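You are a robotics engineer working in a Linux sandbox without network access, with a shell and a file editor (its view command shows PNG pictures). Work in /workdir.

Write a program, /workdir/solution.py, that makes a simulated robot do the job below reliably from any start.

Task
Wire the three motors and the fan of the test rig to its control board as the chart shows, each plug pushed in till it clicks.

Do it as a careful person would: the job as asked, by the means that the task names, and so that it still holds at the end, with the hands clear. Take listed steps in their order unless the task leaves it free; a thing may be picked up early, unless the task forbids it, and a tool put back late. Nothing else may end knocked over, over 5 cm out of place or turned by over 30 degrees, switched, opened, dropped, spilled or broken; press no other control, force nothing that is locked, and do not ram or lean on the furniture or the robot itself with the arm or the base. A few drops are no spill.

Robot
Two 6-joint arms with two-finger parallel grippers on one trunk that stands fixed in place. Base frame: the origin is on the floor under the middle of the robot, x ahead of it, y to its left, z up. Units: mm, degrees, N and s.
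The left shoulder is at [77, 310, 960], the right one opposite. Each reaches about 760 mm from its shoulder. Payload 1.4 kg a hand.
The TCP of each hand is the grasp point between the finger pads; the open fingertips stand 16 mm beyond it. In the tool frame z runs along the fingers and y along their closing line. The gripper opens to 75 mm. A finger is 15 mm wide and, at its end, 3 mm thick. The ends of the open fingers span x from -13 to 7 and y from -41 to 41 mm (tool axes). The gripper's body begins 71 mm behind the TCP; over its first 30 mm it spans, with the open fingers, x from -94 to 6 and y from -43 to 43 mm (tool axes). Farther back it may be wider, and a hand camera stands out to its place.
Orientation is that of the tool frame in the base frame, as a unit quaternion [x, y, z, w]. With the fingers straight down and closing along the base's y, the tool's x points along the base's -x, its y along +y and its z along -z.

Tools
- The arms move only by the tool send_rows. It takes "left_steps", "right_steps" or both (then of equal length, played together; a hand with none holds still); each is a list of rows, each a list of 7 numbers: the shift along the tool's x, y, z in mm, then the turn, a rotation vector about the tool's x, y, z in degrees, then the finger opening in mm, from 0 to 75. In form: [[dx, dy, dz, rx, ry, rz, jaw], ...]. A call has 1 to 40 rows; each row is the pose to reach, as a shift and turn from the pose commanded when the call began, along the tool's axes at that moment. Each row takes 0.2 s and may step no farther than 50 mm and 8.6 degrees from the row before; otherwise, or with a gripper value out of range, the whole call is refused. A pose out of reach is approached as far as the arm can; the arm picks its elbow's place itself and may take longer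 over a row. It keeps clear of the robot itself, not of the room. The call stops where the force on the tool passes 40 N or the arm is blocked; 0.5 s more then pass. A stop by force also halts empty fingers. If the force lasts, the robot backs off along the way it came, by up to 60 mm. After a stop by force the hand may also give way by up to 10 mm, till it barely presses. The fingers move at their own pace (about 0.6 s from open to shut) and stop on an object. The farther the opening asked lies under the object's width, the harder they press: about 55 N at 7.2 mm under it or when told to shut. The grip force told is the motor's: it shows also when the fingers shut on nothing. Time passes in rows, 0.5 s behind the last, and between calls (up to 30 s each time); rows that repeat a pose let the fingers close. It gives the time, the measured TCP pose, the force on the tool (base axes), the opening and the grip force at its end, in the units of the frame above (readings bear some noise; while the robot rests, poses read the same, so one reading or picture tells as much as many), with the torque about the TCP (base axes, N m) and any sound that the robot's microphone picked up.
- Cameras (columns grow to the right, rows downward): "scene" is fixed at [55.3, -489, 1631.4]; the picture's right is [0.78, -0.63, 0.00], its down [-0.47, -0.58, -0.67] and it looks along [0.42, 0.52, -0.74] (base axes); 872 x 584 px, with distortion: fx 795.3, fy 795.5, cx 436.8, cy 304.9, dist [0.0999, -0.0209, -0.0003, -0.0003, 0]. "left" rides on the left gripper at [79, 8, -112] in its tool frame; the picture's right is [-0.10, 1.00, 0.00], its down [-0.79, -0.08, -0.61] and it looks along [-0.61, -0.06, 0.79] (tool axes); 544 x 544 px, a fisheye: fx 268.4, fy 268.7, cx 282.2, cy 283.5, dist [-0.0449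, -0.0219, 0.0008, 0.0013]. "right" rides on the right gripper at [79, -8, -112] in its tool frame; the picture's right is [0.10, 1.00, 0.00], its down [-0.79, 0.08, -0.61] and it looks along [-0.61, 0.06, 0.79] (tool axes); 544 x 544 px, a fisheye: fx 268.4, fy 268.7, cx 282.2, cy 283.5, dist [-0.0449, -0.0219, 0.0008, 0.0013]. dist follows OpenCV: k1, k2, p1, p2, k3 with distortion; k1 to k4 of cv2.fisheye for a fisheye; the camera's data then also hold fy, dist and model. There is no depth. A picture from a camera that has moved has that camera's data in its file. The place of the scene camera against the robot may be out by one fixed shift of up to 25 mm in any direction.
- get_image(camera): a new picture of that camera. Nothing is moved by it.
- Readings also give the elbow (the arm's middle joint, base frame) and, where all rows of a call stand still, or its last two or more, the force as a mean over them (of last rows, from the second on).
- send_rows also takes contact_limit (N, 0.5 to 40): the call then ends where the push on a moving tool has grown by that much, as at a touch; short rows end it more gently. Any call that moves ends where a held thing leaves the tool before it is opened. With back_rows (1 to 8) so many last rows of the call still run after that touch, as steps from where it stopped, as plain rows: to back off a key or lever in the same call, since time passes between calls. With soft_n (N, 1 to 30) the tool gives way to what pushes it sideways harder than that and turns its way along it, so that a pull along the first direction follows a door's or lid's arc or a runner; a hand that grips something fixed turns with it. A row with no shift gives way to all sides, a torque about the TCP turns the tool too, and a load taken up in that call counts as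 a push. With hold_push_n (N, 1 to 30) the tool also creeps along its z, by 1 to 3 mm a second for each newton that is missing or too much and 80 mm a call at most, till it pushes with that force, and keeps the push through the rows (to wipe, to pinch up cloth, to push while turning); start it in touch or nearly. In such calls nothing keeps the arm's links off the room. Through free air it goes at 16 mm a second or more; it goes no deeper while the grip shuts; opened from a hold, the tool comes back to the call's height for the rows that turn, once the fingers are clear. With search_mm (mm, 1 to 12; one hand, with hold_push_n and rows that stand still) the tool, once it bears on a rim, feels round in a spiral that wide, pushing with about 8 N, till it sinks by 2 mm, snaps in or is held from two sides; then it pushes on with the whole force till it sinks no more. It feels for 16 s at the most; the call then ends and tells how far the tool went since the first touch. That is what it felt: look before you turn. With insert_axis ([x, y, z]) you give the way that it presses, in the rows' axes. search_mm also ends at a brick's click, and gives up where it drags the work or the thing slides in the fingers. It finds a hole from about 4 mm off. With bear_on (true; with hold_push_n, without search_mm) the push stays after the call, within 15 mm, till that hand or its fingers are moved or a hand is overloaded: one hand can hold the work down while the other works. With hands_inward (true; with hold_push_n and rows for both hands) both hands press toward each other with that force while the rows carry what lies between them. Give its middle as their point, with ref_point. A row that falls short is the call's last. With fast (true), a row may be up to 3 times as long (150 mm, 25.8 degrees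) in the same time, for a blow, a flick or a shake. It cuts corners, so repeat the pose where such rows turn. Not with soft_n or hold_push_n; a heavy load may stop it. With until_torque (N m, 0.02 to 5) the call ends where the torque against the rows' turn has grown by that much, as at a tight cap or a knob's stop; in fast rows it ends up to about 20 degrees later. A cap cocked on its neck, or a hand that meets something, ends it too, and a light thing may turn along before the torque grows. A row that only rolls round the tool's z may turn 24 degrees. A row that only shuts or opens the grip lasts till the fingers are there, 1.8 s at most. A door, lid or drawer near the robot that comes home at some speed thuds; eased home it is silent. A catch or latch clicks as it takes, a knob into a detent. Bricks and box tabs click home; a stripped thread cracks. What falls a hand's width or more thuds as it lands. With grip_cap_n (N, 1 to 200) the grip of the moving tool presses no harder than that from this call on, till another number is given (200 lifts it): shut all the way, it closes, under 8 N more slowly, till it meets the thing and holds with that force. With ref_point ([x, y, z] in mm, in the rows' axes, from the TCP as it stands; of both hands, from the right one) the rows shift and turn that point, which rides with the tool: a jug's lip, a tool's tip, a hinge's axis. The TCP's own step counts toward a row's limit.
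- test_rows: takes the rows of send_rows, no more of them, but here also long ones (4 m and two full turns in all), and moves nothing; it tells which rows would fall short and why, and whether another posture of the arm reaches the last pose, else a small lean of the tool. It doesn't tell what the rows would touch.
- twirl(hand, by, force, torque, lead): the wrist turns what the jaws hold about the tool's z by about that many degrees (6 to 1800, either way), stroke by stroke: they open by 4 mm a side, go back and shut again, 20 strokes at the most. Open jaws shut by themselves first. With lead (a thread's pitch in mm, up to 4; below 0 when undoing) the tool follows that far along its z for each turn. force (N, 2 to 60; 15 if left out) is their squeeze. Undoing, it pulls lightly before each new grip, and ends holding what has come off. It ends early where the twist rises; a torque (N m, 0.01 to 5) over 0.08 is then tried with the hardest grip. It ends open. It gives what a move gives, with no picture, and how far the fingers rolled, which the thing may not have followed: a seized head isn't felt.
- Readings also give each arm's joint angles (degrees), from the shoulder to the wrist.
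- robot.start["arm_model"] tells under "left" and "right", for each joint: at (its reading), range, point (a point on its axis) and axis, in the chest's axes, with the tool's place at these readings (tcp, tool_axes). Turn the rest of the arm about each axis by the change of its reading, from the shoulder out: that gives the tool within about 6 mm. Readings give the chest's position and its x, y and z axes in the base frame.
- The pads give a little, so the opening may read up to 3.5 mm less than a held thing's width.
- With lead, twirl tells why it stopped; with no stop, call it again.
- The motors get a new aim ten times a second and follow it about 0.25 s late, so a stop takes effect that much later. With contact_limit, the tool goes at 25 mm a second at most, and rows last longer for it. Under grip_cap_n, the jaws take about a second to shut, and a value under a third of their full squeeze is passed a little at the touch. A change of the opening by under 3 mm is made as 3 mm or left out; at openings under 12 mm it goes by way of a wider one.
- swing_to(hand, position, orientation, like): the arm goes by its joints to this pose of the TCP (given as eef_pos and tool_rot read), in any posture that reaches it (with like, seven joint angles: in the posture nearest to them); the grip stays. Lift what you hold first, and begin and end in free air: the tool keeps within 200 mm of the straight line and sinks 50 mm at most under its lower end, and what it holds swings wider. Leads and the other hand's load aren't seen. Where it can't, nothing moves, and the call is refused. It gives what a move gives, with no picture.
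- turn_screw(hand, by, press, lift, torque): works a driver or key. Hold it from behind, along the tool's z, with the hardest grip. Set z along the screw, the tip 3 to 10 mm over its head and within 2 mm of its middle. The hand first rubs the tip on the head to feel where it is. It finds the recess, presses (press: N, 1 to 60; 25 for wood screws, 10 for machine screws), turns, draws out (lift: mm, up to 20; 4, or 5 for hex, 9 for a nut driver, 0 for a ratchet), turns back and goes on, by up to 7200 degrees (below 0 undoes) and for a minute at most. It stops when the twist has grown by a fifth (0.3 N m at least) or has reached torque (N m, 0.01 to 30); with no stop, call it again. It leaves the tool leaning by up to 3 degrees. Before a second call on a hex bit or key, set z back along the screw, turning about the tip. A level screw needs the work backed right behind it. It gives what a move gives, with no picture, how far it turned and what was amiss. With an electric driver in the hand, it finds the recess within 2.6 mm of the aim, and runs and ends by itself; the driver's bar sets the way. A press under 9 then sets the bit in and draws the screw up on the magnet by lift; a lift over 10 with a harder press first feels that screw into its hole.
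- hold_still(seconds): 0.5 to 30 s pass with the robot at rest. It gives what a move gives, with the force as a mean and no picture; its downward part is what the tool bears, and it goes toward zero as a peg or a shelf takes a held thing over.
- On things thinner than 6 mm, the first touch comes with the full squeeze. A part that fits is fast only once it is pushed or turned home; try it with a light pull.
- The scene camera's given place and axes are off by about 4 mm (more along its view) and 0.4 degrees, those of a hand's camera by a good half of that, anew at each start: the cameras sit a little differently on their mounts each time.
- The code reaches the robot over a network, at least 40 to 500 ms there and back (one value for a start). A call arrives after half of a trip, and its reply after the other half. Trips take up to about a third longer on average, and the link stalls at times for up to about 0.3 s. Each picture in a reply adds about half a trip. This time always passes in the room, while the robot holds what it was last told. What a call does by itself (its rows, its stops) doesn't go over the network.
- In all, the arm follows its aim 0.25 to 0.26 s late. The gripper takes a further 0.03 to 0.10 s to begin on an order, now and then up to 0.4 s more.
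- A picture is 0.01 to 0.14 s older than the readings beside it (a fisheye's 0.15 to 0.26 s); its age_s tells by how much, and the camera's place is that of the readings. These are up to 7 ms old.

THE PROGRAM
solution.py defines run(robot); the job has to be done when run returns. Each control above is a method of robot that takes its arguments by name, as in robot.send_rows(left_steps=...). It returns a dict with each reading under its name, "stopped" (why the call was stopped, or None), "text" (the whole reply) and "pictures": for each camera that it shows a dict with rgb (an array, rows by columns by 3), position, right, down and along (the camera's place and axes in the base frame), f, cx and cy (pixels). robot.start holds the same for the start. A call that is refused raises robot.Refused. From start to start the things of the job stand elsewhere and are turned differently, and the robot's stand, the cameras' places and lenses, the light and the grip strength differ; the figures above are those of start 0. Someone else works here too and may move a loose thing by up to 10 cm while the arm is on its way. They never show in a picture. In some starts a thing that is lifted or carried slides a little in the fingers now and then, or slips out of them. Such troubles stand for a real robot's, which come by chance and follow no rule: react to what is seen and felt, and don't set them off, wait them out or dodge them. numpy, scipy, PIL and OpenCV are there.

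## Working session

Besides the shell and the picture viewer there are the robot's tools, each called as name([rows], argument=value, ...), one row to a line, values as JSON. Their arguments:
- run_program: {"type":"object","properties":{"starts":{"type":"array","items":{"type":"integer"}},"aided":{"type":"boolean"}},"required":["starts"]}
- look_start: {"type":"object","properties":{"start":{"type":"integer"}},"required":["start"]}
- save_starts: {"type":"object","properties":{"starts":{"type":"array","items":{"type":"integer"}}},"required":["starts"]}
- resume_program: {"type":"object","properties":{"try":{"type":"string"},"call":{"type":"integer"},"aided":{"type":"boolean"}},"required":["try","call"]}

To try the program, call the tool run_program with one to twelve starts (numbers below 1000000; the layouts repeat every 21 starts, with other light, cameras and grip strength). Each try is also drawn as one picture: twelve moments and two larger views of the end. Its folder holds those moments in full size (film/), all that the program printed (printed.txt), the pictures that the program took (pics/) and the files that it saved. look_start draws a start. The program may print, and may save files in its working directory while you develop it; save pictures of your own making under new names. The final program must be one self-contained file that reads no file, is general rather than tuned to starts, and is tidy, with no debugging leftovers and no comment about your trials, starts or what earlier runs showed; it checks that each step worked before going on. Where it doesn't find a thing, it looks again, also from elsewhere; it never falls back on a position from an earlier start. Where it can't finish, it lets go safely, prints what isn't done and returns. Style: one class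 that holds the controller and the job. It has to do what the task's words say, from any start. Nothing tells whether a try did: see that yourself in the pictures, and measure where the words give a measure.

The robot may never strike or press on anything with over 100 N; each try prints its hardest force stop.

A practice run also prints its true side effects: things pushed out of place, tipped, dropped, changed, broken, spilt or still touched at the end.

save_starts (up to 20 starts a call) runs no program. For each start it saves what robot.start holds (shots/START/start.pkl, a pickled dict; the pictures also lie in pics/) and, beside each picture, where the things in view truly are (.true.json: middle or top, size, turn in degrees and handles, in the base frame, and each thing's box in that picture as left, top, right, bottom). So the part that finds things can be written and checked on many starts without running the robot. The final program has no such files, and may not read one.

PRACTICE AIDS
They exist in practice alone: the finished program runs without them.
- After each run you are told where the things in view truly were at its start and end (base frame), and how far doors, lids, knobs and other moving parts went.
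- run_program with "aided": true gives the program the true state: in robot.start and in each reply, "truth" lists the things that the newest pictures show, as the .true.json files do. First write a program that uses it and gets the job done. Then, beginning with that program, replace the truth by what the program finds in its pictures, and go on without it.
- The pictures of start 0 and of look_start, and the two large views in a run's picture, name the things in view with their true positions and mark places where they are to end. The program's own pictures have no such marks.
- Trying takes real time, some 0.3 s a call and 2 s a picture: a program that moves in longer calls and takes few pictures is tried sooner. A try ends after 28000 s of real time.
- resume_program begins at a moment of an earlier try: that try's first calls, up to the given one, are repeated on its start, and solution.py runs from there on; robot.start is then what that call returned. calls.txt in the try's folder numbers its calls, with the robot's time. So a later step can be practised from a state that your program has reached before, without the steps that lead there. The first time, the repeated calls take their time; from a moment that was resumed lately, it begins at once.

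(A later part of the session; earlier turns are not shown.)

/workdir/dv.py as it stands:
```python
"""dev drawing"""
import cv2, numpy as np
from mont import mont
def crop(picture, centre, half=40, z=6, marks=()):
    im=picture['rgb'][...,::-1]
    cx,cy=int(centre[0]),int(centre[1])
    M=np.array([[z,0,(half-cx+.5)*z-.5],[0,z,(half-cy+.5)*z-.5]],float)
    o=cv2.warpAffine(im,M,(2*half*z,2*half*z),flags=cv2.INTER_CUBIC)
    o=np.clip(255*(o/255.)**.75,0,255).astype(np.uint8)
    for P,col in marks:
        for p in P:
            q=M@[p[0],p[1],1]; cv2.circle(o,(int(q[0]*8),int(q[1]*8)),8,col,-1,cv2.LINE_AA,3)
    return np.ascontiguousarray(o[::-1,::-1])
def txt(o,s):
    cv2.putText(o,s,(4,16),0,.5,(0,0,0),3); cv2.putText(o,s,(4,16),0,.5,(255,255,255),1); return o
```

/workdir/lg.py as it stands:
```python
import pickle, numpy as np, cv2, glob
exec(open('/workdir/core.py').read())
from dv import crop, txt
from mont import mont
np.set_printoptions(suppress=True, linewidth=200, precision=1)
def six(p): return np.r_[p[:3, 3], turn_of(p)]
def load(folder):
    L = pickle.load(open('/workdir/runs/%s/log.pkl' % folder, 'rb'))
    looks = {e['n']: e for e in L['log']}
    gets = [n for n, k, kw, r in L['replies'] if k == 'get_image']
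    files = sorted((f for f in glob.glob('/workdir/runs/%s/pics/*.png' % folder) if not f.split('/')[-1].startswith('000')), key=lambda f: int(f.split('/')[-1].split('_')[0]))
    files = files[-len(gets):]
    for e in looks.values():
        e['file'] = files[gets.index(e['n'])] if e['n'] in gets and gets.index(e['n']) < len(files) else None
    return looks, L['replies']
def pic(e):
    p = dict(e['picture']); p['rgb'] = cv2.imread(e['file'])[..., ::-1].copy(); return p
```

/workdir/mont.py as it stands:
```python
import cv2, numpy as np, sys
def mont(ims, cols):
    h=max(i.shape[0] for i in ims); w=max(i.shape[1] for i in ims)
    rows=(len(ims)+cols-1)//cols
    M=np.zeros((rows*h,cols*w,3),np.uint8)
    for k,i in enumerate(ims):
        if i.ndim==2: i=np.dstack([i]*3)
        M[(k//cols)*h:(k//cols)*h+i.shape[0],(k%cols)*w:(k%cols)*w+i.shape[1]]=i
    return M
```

run_program(starts=[56,57,58,59,60,61])

```text
start 56: the program ran to its end; ended at 462 s after 404 calls; force stops 0; side effects: none; picture: runs/041_start56/film.png
truly, at the start (base frame, mm): green lead middle [337.0, 244.0, 757.0]; green plug middle [436.0, 290.0, 760.0], turned -92.0 degrees; green plug middle [432.0, 190.0, 760.0], turned -92.0 degrees; red lead middle [331.0, 89.0, 757.0]; red plug middle [430.0, 136.0, 760.0], turned -92.0 degrees; red plug middle [426.0, 36.0, 760.0], turned -92.0 degrees; blue lead middle [326.0, -65.0, 757.0]; blue plug middle [424.0, -19.0, 760.0], turned -92.0 degrees; blue plug middle [420.0, -119.0, 760.0], turned -92.0 degrees; fan lead middle [357.0, -252.0, 756.0]; yellow plug middle [418.0, -194.0, 761.0], turned -92.0 degrees; test rig middle [412.0, 6.0, 782.0], turned -92.0 degrees; wiring chart middle [697.0, -10.0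, 873.0], turned -92.0 degrees
truly, at the end (base frame, mm): green lead middle [409.0, 140.0, 769.0]; green plug middle [494.0, 248.0, 776.0], turned -90.0 degrees; green plug middle [486.0, 25.0, 776.0], turned -95.0 degrees; red lead middle [392.0, 114.0, 764.0]; red plug middle [491.0, 153.0, 776.0], turned -93.0 degrees; red plug middle [487.0, 66.0, 776.0], turned -91.0 degrees; blue lead middle [387.0, -79.0, 764.0]; blue plug middle [483.0, -18.0, 776.0], turned -91.0 degrees; blue plug middle [479.0, -146.0, 776.0], turned -93.0 degrees; fan lead middle [392.0, -165.0, 760.0]; yellow plug middle [483.0, -59.0, 776.0], turned -93.0 degrees; test rig middle [412.0, 6.0, 782.0], turned -92.0 degrees
20 DROP at [ 25.9 133.6  41.8]
motor X: the plug has slipped out of the fingers
72 DROP at [25.9 40.2 40.3]
board X: the plug has slipped out of the fingers
125 DROP at [ 36.7 244.   45.4]
motor Y: the plug has slipped out of the fingers
182 DROP at [30.6 93.8 45.6]
board Y: the plug has slipped out of the fingers
242 DROP at [ 26.  -22.2  43. ]
board Z: the plug has slipped out of the fingers
296 DROP at [  56.  -148.9   26.6]
motor Z: the plug has slipped out of the fingers
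349 DROP at [ 35.5 -81.5  46.5]
board FAN: the plug has slipped out of the fingers
12 14 14 16 12 12 12

start 57: the program ran to its end; ended at 548 s after 449 calls; force stops 0; side effects: none; picture: runs/041_start57/film.png
truly, at the start (base frame, mm): green lead middle [325.0, 50.0, 757.0]; green plug middle [423.0, 98.0, 760.0], turned -91.0 degrees; green plug middle [421.0, -2.0, 760.0], turned -91.0 degrees; red lead middle [322.0, -105.0, 757.0]; red plug middle [420.0, -57.0, 760.0], turned -91.0 degrees; red plug middle [418.0, -157.0, 760.0], turned -91.0 degrees; blue lead middle [319.0, -260.0, 757.0]; blue plug middle [416.0, -212.0, 760.0], turned -91.0 degrees; blue plug middle [414.0, -312.0, 760.0], turned -91.0 degrees; fan lead middle [354.0, -445.0, 756.0]; yellow plug middle [413.0, -387.0, 761.0], turned -91.0 degrees; test rig middle [404.0, -187.0, 782.0], turned -91.0 degrees; wiring chart middle [690.0, -230.0, 873.0], turned -90.0 degrees
truly, at the end (base frame, mm): green lead middle [399.0, -54.0, 769.0]; green plug middle [482.0, 56.0, 776.0], turned -88.0 degrees; green plug middle [477.0, -166.0, 776.0], turned -93.0 degrees; red lead middle [383.0, -79.0, 764.0]; red plug middle [480.0, -38.0, 776.0], turned -92.0 degrees; red plug middle [478.0, -125.0, 776.0], turned -91.0 degrees; blue lead middle [381.0, -272.0, 763.0]; blue plug middle [476.0, -209.0, 776.0], turned -90.0 degrees; blue plug middle [474.0, -338.0, 775.0], turned -92.0 degrees; fan lead middle [386.0, -359.0, 760.0]; yellow plug middle [475.0, -251.0, 776.0], turned -91.0 degrees; test rig middle [404.0, -187.0, 782.0], turned -91.0 degrees; wiring chart middle [690.0, -230.0, 873.0], turned -90.0 degrees
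20 DROP at [ 24.6 137.   41.5]
motor X: the plug has slipped out of the fingers
76 DROP at [65.3 66.4 21.7]
board X: the plug has slipped out of the fingers
131 DROP at [ 55.6 244.3  22.4]
motor Y: the plug has slipped out of the fingers
194 DROP at [ 33.  109.7  40.6]
board Y: the plug has slipped out of the fingers
247 DROP at [ 47.6 -19.5  21.6]
board Z: the plug has slipped out of the fingers
300 DROP at [  30.8 -135.6   45. ]
motor Z: the plug has slipped out of the fingers
354 DROP at [  28.4 -142.9   44.2]
board FAN: the plug has slipped out of the fingers
379 RAISED [  25.3 -130.9   17.8] [  12.5 -134.7    7.6   16.3]
16 12 18 12 12 14 12

start 58: the program ran to its end; ended at 456 s after 414 calls; force stops 0; side effects: none; picture: runs/041_start58/film.png
truly, at the start (base frame, mm): green lead middle [351.0, 145.0, 757.0]; green plug middle [448.0, 195.0, 760.0], turned -90.0 degrees; green plug middle [448.0, 95.0, 760.0], turned -90.0 degrees; red lead middle [351.0, -10.0, 757.0]; red plug middle [448.0, 40.0, 760.0], turned -90.0 degrees; red plug middle [447.0, -60.0, 760.0], turned -90.0 degrees; blue lead middle [351.0, -165.0, 757.0]; blue plug middle [447.0, -115.0, 760.0], turned -90.0 degrees; blue plug middle [447.0, -215.0, 760.0], turned -90.0 degrees; fan lead middle [389.0, -350.0, 756.0]; yellow plug middle [448.0, -290.0, 761.0], turned -90.0 degrees; test rig middle [434.0, -90.0, 782.0], turned -90.0 degrees; wiring chart middle [690.0, -130.0, 873.0], turned -90.0 degrees
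truly, at the end (base frame, mm): green lead middle [426.0, 44.0, 768.0]; green plug middle [507.0, 154.0, 776.0], turned -88.0 degrees; green plug middle [507.0, -68.0, 776.0], turned -94.0 degrees; red lead middle [411.0, 17.0, 763.0]; red plug middle [508.0, 60.0, 776.0], turned -91.0 degrees; red plug middle [507.0, -27.0, 776.0], turned -89.0 degrees; blue lead middle [413.0, -176.0, 764.0]; blue plug middle [507.0, -112.0, 776.0], turned -88.0 degrees; blue plug middle [507.0, -240.0, 776.0], turned -91.0 degrees; fan lead middle [421.0, -262.0, 759.0]; yellow plug middle [508.0, -153.0, 775.0], turned -89.0 degrees; test rig middle [435.0, -90.0, 782.0], turned -90.0 degrees; wiring chart middle [690.0, -130.0, 873.0], turned -90.0 degrees
20 DROP at [ 33.6 137.3  46.4]
motor X: the plug has slipped out of the fingers
80 DROP at [53.4 65.6 23.5]
board X: the plug has slipped out of the fingers
137 DROP at [ 52.9 246.   22.3]
motor Y: the plug has slipped out of the fingers
194 DROP at [ 31.8 140.7  39.1]
board Y: the plug has slipped out of the fingers
250 DROP at [ 34.2 -12.4  47.1]
board Z: the plug has slipped out of the fingers
306 DROP at [  35.1 -139.1   45.3]
motor Z: the plug has slipped out of the fingers
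358 DROP at [ 33.1 -73.   46.4]
board FAN: the plug has slipped out of the fingers
14 14 14 14 18 12 14

start 59: the program ran to its end; ended at 625 s after 554 calls; force stops 0; side effects: none; picture: runs/041_start59/film.png
truly, at the start (base frame, mm): green lead middle [301.0, 95.0, 757.0]; green plug middle [398.0, 145.0, 760.0], turned -90.0 degrees; green plug middle [398.0, 45.0, 760.0], turned -90.0 degrees; red lead middle [301.0, -60.0, 757.0]; red plug middle [397.0, -10.0, 760.0], turned -90.0 degrees; red plug middle [397.0, -110.0, 760.0], turned -90.0 degrees; blue lead middle [301.0, -215.0, 757.0]; blue plug middle [397.0, -165.0, 760.0], turned -90.0 degrees; blue plug middle [397.0, -265.0, 760.0], turned -90.0 degrees; fan lead middle [339.0, -400.0, 756.0]; yellow plug middle [398.0, -340.0, 761.0], turned -90.0 degrees; test rig middle [384.0, -140.0, 782.0], turned -90.0 degrees; wiring chart middle [646.0, -170.0, 873.0], turned -89.0 degrees
truly, at the end (base frame, mm): green lead middle [376.0, -8.0, 768.0]; green plug middle [457.0, 104.0, 776.0], turned -86.0 degrees; green plug middle [457.0, -119.0, 776.0], turned -92.0 degrees; red lead middle [361.0, -33.0, 764.0]; red plug middle [458.0, 10.0, 776.0], turned -90.0 degrees; red plug middle [458.0, -77.0, 776.0], turned -90.0 degrees; blue lead middle [363.0, -225.0, 764.0]; blue plug middle [458.0, -161.0, 776.0], turned -89.0 degrees; blue plug middle [457.0, -290.0, 776.0], turned -91.0 degrees; fan lead middle [371.0, -312.0, 760.0]; yellow plug middle [458.0, -203.0, 776.0], turned -90.0 degrees; test rig middle [385.0, -140.0, 782.0], turned -90.0 degrees; wiring chart middle [646.0, -170.0, 873.0], turned -89.0 degrees
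20 DROP at [ 25.1 137.8  44.6]
motor X: the plug has slipped out of the fingers
82 DROP at [68.6 64.7 22.5]
board X: the plug has slipped out of the fingers
138 DROP at [ 31.9 250.9  46.2]
motor Y: the plug has slipped out of the fingers
167 MISS [-4.1 -0.9 -4.6]
180 MISS [-0.9  0.   1.6]
motor Y: the plug doesn't get to the socket
186 PULL 2 [-13.2  -2.9   0.1] [-0.3, 0.6, 0.5]
189 PULL 1 [-31.6  -3.9  -1.1] [0.0, -0.4, -0.8]
223 MISS [-3.4 -0.6 -3. ]
236 MISS [-0.8  0.1  0.9]
motor Y: the plug doesn't get to the socket
242 PULL 2 [-15.1  -5.1  -0.9] [-0.8, 0.6, -0.8]
275 MISS [-0.2  0.1  0.4]
288 MISS [-0.3  0.2  0.4]
301 MISS [-2.9  0.4 -5.4]
342 DROP at [33.5 94.6 42.1]
board Y: the plug has slipped out of the fingers
394 DROP at [ 21.1 -23.3  43.7]
board Z: the plug has slipped out of the fingers
446 DROP at [  22.8 -125.8   42.1]
motor Z: the plug has slipped out of the fingers
498 DROP at [  30.5 -105.3   45.1]
board FAN: the plug has slipped out of the fingers
14 16 16 12 12 12 14

start 60: the program ran to its end; ended at 473 s after 413 calls; force stops 0; side effects: none; picture: runs/041_start60/film.png
truly, at the start (base frame, mm): green lead middle [296.0, 195.0, 757.0]; green plug middle [393.0, 244.0, 760.0], turned -91.0 degrees; green plug middle [392.0, 144.0, 760.0], turned -91.0 degrees; red lead middle [294.0, 40.0, 757.0]; red plug middle [391.0, 89.0, 760.0], turned -91.0 degrees; red plug middle [390.0, -11.0, 760.0], turned -91.0 degrees; blue lead middle [293.0, -115.0, 757.0]; blue plug middle [390.0, -66.0, 760.0], turned -91.0 degrees; blue plug middle [389.0, -166.0, 760.0], turned -91.0 degrees; fan lead middle [329.0, -300.0, 756.0]; yellow plug middle [388.0, -241.0, 761.0], turned -91.0 degrees; test rig middle [377.0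, -41.0, 782.0], turned -91.0 degrees; wiring chart middle [640.0, -80.0, 873.0], turned -90.0 degrees
truly, at the end (base frame, mm): green lead middle [371.0, 92.0, 769.0]; green plug middle [453.0, 203.0, 776.0], turned -88.0 degrees; green plug middle [450.0, -20.0, 776.0], turned -93.0 degrees; red lead middle [355.0, 67.0, 764.0]; red plug middle [452.0, 109.0, 776.0], turned -91.0 degrees; red plug middle [451.0, 21.0, 776.0], turned -90.0 degrees; blue lead middle [355.0, -126.0, 764.0]; blue plug middle [450.0, -63.0, 776.0], turned -89.0 degrees; blue plug middle [448.0, -191.0, 776.0], turned -91.0 degrees; fan lead middle [361.0, -212.0, 760.0]; yellow plug middle [450.0, -105.0, 776.0], turned -91.0 degrees; test rig middle [377.0, -41.0, 782.0], turned -91.0 degrees; wiring chart middle [640.0, -80.0, 873.0], turned -90.0 degrees
20 DROP at [ 29.5 137.3  42. ]
motor X: the plug has slipped out of the fingers
75 DROP at [23.5 33.2 40.4]
board X: the plug has slipped out of the fingers
131 DROP at [ 35.4 240.1  46.8]
motor Y: the plug has slipped out of the fingers
188 DROP at [28.7 99.9 47.9]
board Y: the plug has slipped out of the fingers
246 DROP at [ 34.1 -12.1  47.4]
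board Z: the plug has slipped out of the fingers
301 DROP at [  31.1 -135.3   43.9]
motor Z: the plug has slipped out of the fingers
355 DROP at [  23.  -184.8   44.2]
board FAN: the plug has slipped out of the fingers
18 22 12 18 16 16 18

start 61: the program ran to its end; ended at 491 s after 408 calls; force stops 0; side effects: none; picture: runs/041_start61/film.png
truly, at the start (base frame, mm): green lead middle [325.0, 94.0, 757.0]; green plug middle [422.0, 143.0, 760.0], turned -91.0 degrees; green plug middle [421.0, 43.0, 760.0], turned -91.0 degrees; red lead middle [323.0, -61.0, 757.0]; red plug middle [420.0, -12.0, 760.0], turned -91.0 degrees; red plug middle [419.0, -112.0, 760.0], turned -91.0 degrees; blue lead middle [321.0, -216.0, 757.0]; blue plug middle [418.0, -167.0, 760.0], turned -91.0 degrees; blue plug middle [417.0, -267.0, 760.0], turned -91.0 degrees; fan lead middle [358.0, -401.0, 756.0]; yellow plug middle [416.0, -342.0, 761.0], turned -91.0 degrees; test rig middle [406.0, -142.0, 782.0], turned -91.0 degrees; wiring chart middle [706.0, -170.0, 873.0], turned -90.0 degrees
truly, at the end (base frame, mm): green lead middle [399.0, -10.0, 768.0]; green plug middle [481.0, 101.0, 776.0], turned -87.0 degrees; green plug middle [479.0, -122.0, 776.0], turned -93.0 degrees; red lead middle [383.0, -35.0, 764.0]; red plug middle [480.0, 7.0, 776.0], turned -92.0 degrees; red plug middle [480.0, -80.0, 776.0], turned -90.0 degrees; blue lead middle [383.0, -228.0, 764.0]; blue plug middle [478.0, -164.0, 776.0], turned -90.0 degrees; blue plug middle [477.0, -293.0, 776.0], turned -91.0 degrees; fan lead middle [390.0, -315.0, 760.0]; yellow plug middle [477.0, -206.0, 776.0], turned -90.0 degrees; test rig middle [406.0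, -142.0, 782.0], turned -91.0 degrees; wiring chart middle [706.0, -170.0, 873.0], turned -90.0 degrees
20 DROP at [ 26.7 141.8  46.7]
motor X: the plug has slipped out of the fingers
75 DROP at [64.4 66.9 23.7]
board X: the plug has slipped out of the fingers
132 DROP at [ 29.3 259.   45.2]
motor Y: the plug has slipped out of the fingers
187 DROP at [33.  88.2 42.7]
board Y: the plug has slipped out of the fingers
241 DROP at [ 46.  -21.7  20.9]
board Z: the plug has slipped out of the fingers
299 DROP at [  62.8 -150.4   21.5]
motor Z: the plug has slipped out of the fingers
353 DROP at [  30.3 -111.2   45.6]
board FAN: the plug has slipped out of the fingers
14 16 12 14 18 16 12
```

```bash
cd /workdir; grep -E "^(1[4-9][0-9]|2[0-9][0-9]|3[0-2][0-9]) " runs/041_start59/trace.txt | grep -E "near|MISS|tip|trouble|shut|push" | cut -c1-120; python - <<'E'
from lg import *
looks, replies = load('041_start59')
for n,k,kw,r in replies:
    if 154<=n<=184:
        if k=='send_rows':
            h='left' if 'left_steps' in kw else 'right'
            print(n,h,len(kw[h+'_steps']),np.array(kw[h+'_steps'][-1][:6]),r[h+'_eef_pos'],r[h+'_contact_force'],r[h+'_joint angles'],[l[50:150] for l in r['text'].split('\n') if 'reach' in l])
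E
```

```text
153 0.71 shut 15.7 54.3 [-0.1  0.   0.1  0.   0.   0. ]
158 0.78 near 26 [-1.4 -1.4  1.1] [-0.1  0.2  0. ] [0.3, 0.7, 0.0]
160 0.77 near 16 [-0.9  0.5 -2. ] [-0.   0.4  0. ] [-0.1, 0.1, -0.2]
162 0.82 near 8 [-0.4 -0.8  0.8] [-0.2  0.2  0. ] [-0.5, 0.2, -0.1]
164 0.84 near 3 [-1.1 -0.1 -1.4] [-0.   0.5  0.1] [-1.7, 0.2, 0.4]
167 0.83 tip [-4.1 -0.9 -4.6] [-0.1  1.6 -0.4] [-11.2, 1.7, 1.6] False
167 0.83 MISS [-4.1 -0.9 -4.6]
171 0.77 near 26 [ 6.4  4.  -0.6] [-0.  -0.4  0.4] [0.1, -0.4, -0.6]
173 0.78 near 16 [-1.3 -1.1  1.8] [-0.1 -0.7  0.3] [-2.0, 0.7, 0.2]
175 0.79 near 8 [-0.2 -2.5  1.6] [-0.  -0.6  0.1] [-0.2, 0.0, -0.4]
177 0.84 near 3 [-1.  -1.1  1. ] [ 0.  -0.5  0.1] [-0.7, -0.6, -0.8]
180 0.83 tip [-0.9  0.   1.6] [ 0.3 -0.5 -0.1] [-9.6, 0.7, 2.2] False
180 0.83 MISS [-0.9  0.   1.6]
184 0.75 near 26 [12.1  5.3  2. ] [-0.1 -1.6  1.2] [1.8, -1.0, -0.5]
184 0.75 trouble motor Y the plug doesn't get to the socket
209 0.73 shut 15.9 54.2 [-2.6  0.   0.3  0.   0.   0. ]
214 0.75 near 26 [-2.5 -2.  -1.8] [ 0.2 -0.1 -0. ] [-0.6, 0.5, -0.6]
216 0.78 near 16 [ 0.4 -0.6  0.1] [ 0.2 -0.1  0.2] [-0.2, 1.0, 0.2]
218 0.83 near 8 [-0.6 -0.2 -0.3] [0.2 0.  0.2] [-0.6, 0.7, 0.3]
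220 0.85 near 3 [-0.4 -0.6 -1.6] [0.2 0.3 0.1] [-1.5, 0.6, 0.1]
223 0.82 tip [-3.4 -0.6 -3. ] [ 0.1  1.1 -0. ] [-9.1, 1.3, 0.2] False
223 0.82 MISS [-3.4 -0.6 -3. ]
227 0.78 near 26 [5.6 3.6 0.9] [ 0.  -0.2  0.2] [0.7, 0.1, 0.5]
229 0.79 near 16 [-1.7 -1.1  2.8] [-0.1 -0.5  0.2] [-1.0, 0.6, 0.2]
231 0.81 near 8 [-0.6 -1.9  1.1] [-0.2 -0.6  0.1] [-0.3, 0.2, 0.8]
233 0.82 near 3 [-1.7  0.1 -0.4] [-0.1 -0.4  0.2] [0.3, -0.1, -0.6]
236 0.84 tip [-0.8  0.1  0.9] [-0.  -0.   0.1] [-8.4, 1.8, -1.0] False
236 0.84 MISS [-0.8  0.1  0.9]
240 0.78 near 26 [11.6  5.1  1.8] [-0.1 -1.8  1.2] [0.8, 0.3, -0.7]
240 0.78 trouble motor Y the plug doesn't get to the socket
261 0.73 shut 15.9 54.4 [-0.6  0.  -0.3  0.   0.   0. ]
266 0.76 near 26 [-1.9 -0.6  0.2] [0.2 0.3 0.1] [0.2, 0.5, -0.1]
268 0.75 near 16 [ 0.1 -2.4  1. ] [-0.3 -0.3  0.1] [-0.6, -0.7, -0.2]
270 0.78 near 8 [ 0.3 -0.5 -0.7] [-0.4 -0.2  0. ] [-0.3, 1.1, -0.4]
272 0.84 near 3 [-0.2 -0.8 -0.7] [-0.4 -0.1  0.1] [-1.1, -0.5, -0.1]
275 0.82 tip [-0.2  0.1  0.4] [-0.   0.2 -0. ] [-9.7, -0.1, 1.2] False
275 0.82 MISS [-0.2  0.1  0.4]
279 0.79 near 26 [5.6 3.2 1.4] [ 0.  -0.5  0.8] [1.5, 0.0, -1.1]
281 0.75 near 16 [-1.7 -2.4  2.3] [ 0.1 -0.2 -0.1] [-0.3, 0.0, -0.4]
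283 0.82 near 8 [-1.  -0.3  0.1] [ 0.2  0.1 -0.1] [0.8, 0.5, -0.4]
285 0.84 near 3 [-0.5 -0.3 -0.6] [ 0.2  0.1 -0.1] [0.5, -1.0, -0.2]
288 0.83 tip [-0.3  0.2  0.4] [ 0.1 -0.  -0.2] [-9.7, 1.2, -0.9] False
288 0.83 MISS [-0.3  0.2  0.4]
292 0.77 near 26 [6.8 2.6 1.4] [-0.4 -1.1  0.2] [1.0, -0.3, -0.1]
294 0.78 near 16 [-3.5 -0.7  1.6] [-0.2 -0.  -0.3] [0.4, 0.3, 0.8]
296 0.78 near 8 [-1.8 -0.9  0.1] [-0.1  0.1 -0.3] [-0.6, 0.4, -0.1]
298 0.83 near 3 [-1.4 -0.2 -0.6] [-0.   0.3 -0.2] [-1.0, 0.0, 0.4]
301 0.83 tip [-2.9  0.4 -5.4] [ 0.1  1.1 -0.2] [-9.6, 1.4, 0.6] False
301 0.83 MISS [-2.9  0.4 -5.4]
305 0.78 near 26 [ 4.4  4.  -0.6] [ 0.1 -0.3  0.6] [-0.2, 0.7, 0.2]
307 0.79 near 16 [-0.3 -3.3  4. ] [ 0.1 -0.6 -0.1] [-0.7, -0.4, -0.4]
309 0.81 near 8 [-1.5 -1.9  1.1] [ 0.2 -0.4 -0.2] [-1.0, -0.1, 0.5]
311 0.83 near 3 [-0.   0.2  0.4] [ 0.1 -0.3 -0.1] [-0.6, 0.0, -0.6]
314 0.85 tip [0.4 0.1 0.3] [-0.2 -0.5 -0.5] [-10.2, 1.2, 1.9] False
315 0.85 push 12 1.7 [-10.79, 0.9, -0.28] False
316 0.85 push 14 2.2 [-10.9, 0.87, -0.22] False
317 0.85 push 16 4.4 [-11.87, 1.24, 1.45] True
320 0.85 tip [5.  0.  0.4] [-0.4 -1.1 -0.2] [-0.7, 0.2, 2.0] True
154 left 2 [-22.5  -1.4 -30.6  -0.   -0.    0. ] [394.0, 114.2, 808.0] [0.1, -0.4, -0.6] [30.0, 18.5, 0.0, 130.9, -4.2, 94.6, 9.7] []
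155 left 4 [-11.6 -19.8   5.5  -9.6  -1.4 -13.8] [400.7, 92.1, 813.6] [-0.7, 0.9, -0.5] [35.7, 21.2, 0.0, 125.1, 1.0, 107.5, 28.7] []
157 left 4 [ 7.6  3.4 26.6  0.3  2.  -0.4] [409.5, 92.8, 788.5] [0.3, 0.7, 0.0] [34.1, 26.8, 0.0, 123.3, -1.5, 105.4, 28.0] []
159 left 8 [-8.6  5.   7.2 -0.1 -0.2  0.1] [420.4, 98.4, 786.1] [-0.1, 0.1, -0.2] [32.4, 28.2, 0.0, 121.7, -1.6, 104.5, 26.6] []
161 left 7 [-7.7  2.4  3.7 -0.   0.   0. ] [428.6, 99.3, 789.0] [-0.5, 0.2, -0.1] [31.5, 28.7, 0.0, 120.1, -1.0, 104.1, 25.9] []
163 left 5 [-4.   2.3  3.2  0.   0.  -0. ] [433.2, 101.7, 787.0] [-1.7, 0.2, 0.4] [30.8, 29.5, 0.0, 119.2, -0.8, 103.7, 25.3] []
165 left 3 [-3.5  1.1  1.3 -0.  -0.   0. ] [433.8, 102.6, 786.5] [-1.2, 1.3, 0.4] [30.5, 29.8, 0.0, 118.4, 0.3, 103.1, 24.9] []
166 left 19 [-72.6  -8.8  -1.    1.4 -14.   -4.6] [436.6, 102.6, 786.1] [-11.2, 1.7, 1.6] [30.3, 30.1, 0.0, 118.2, -0.2, 103.0, 24.8] []
168 left 7 [ 71.2  14.5 -15.9  -1.2  14.5   4.6] [433.7, 102.2, 784.4] [-0.5, -1.7, -0.5] [30.4, 30.2, 0.0, 118.3, 0.3, 102.6, 24.8] []
169 left 1 [ 3.3 -0.5 -0.2  0.2  0.7  0.2] [433.4, 101.8, 784.4] [-1.2, 0.0, 0.6] [30.4, 30.4, 0.0, 117.8, 1.1, 102.5, 24.8] []
170 left 4 [ 11.8  -7.7 -16.   -0.5  -2.7  -0.4] [416.6, 96.8, 788.9] [0.1, -0.4, -0.6] [33.1, 27.1, 0.0, 123.0, -2.5, 105.3, 27.0] []
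172 left 3 [-3.5 -0.7  1.5  0.2  0.5  0.3] [419.9, 96.5, 791.3] [-2.0, 0.7, 0.2] [32.9, 27.2, 0.0, 122.2, -1.9, 105.4, 27.0] []
174 left 8 [-6.5  3.5  5.8  0.   0.  -0. ] [428.9, 97.5, 791.3] [-0.2, 0.0, -0.4] [32.0, 28.3, 0.0, 120.5, -1.5, 104.9, 26.0] []
176 left 6 [-3.6  3.2  3.6  0.  -0.   0. ] [433.0, 100.8, 790.7] [-0.7, -0.6, -0.8] [31.2, 28.7, 0.0, 119.9, -1.5, 104.4, 25.3] []
178 left 3 [-2.6  1.7  2.5 -0.  -0.   0. ] [434.1, 101.9, 790.1] [-1.4, 0.2, 1.2] [30.9, 29.0, 0.0, 119.5, -1.1, 104.0, 24.9] []
179 left 19 [-73.   -8.8  -0.8   1.3 -14.   -4.8] [439.3, 103.7, 791.3] [-9.6, 0.7, 2.2] [30.5, 29.1, 0.0, 119.4, -2.0, 104.3, 24.6] []
181 left 6 [ 67.2  15.9 -15.9  -1.6  13.5   4.7] [436.6, 103.0, 790.0] [-1.2, -0.1, 0.2] [30.6, 29.1, 0.0, 119.4, -1.5, 104.0, 24.6] []
182 left 1 [ 2.9 -0.7 -0.5  0.2  0.6  0.3] [436.1, 102.6, 789.6] [-1.4, 0.5, -1.2] [30.7, 29.1, 0.0, 119.6, -1.8, 103.9, 24.6] []
183 left 4 [ 18.7  -7.7 -10.8  -0.2  -0.1  -0.6] [421.8, 97.8, 786.9] [1.8, -1.0, -0.5] [32.9, 28.0, 0.0, 122.9, -4.0, 106.1, 27.0] []
```

```bash
cd /workdir && ls && wc -l core.py job.py dev.py final_candidate.py && cat build.py
```

```text
__pycache__
an1.py
an2.py
askew.py
ba.py
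ba0.pkl
ba1.pkl
build.py
core.py
core_v1.py
core_v2.py
dev.py
devlib.py
drop.py
dv.py
e1.py
e2.py
ed.py
exp.py
final_candidate.py
job.py
job_old.py
job_v1.py
job_v2.py
kin.py
lg.py
mk.sh
model0.py
model1.py
mont.py
off1.py
off2.py
off3.py
off4.py
off5.py
off6.py
off7.py
ov.py
pics
res.py
runs
shots
solution.py
st.py
start0
startviews.pkl
t1.py
t2.py
t3.py
trk.py
v1.py
v2.py
v3.py
v4.py
v5.py
v6.py
view
wedge.py
   357 core.py
   723 job.py
    38 dev.py
  1056 final_candidate.py
  2174 total
import ast, re
text = ''.join(l for l in (open('core.py').read() + open('job.py').read()).splitlines(True) if not l.rstrip().endswith('#DEV'))
open('solution.py', 'w').write(text)
tree = ast.parse(text)
for i, l in enumerate(text.split('\n'), 1):
    if len(l) > 120: print('long', i, len(l))
loads = {n.id for n in ast.walk(tree) if isinstance(n, ast.Name) and isinstance(n.ctx, ast.Load)}
attrs = {n.attr for n in ast.walk(tree) if isinstance(n, ast.Attribute) and isinstance(n.ctx, ast.Load)}
for n in ast.walk(tree):
    if isinstance(n, ast.FunctionDef):
        if n.name not in loads | attrs: print('unused def', n.name)
        inner = {m.id for m in ast.walk(n) if isinstance(m, ast.Name) and isinstance(m.ctx, ast.Load)}
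        for a in n.args.args:
            if a.arg not in inner: print('unused arg', n.name, a.arg)
        for m in ast.walk(n):
            if isinstance(m, ast.Name) and isinstance(m.ctx, ast.Store) and m.id not in inner and m.id != '_': print('unused var', n.name, m.id)
    if isinstance(n, ast.Attribute) and isinstance(n.ctx, ast.Store) and n.attr not in attrs: print('unused attr', n.attr)
    if isinstance(n, ast.Name) and isinstance(n.ctx, ast.Store) and n.id not in loads and n.id != '_': print('unused', n.id)
print(len(text.split('\n')), 'lines')
```

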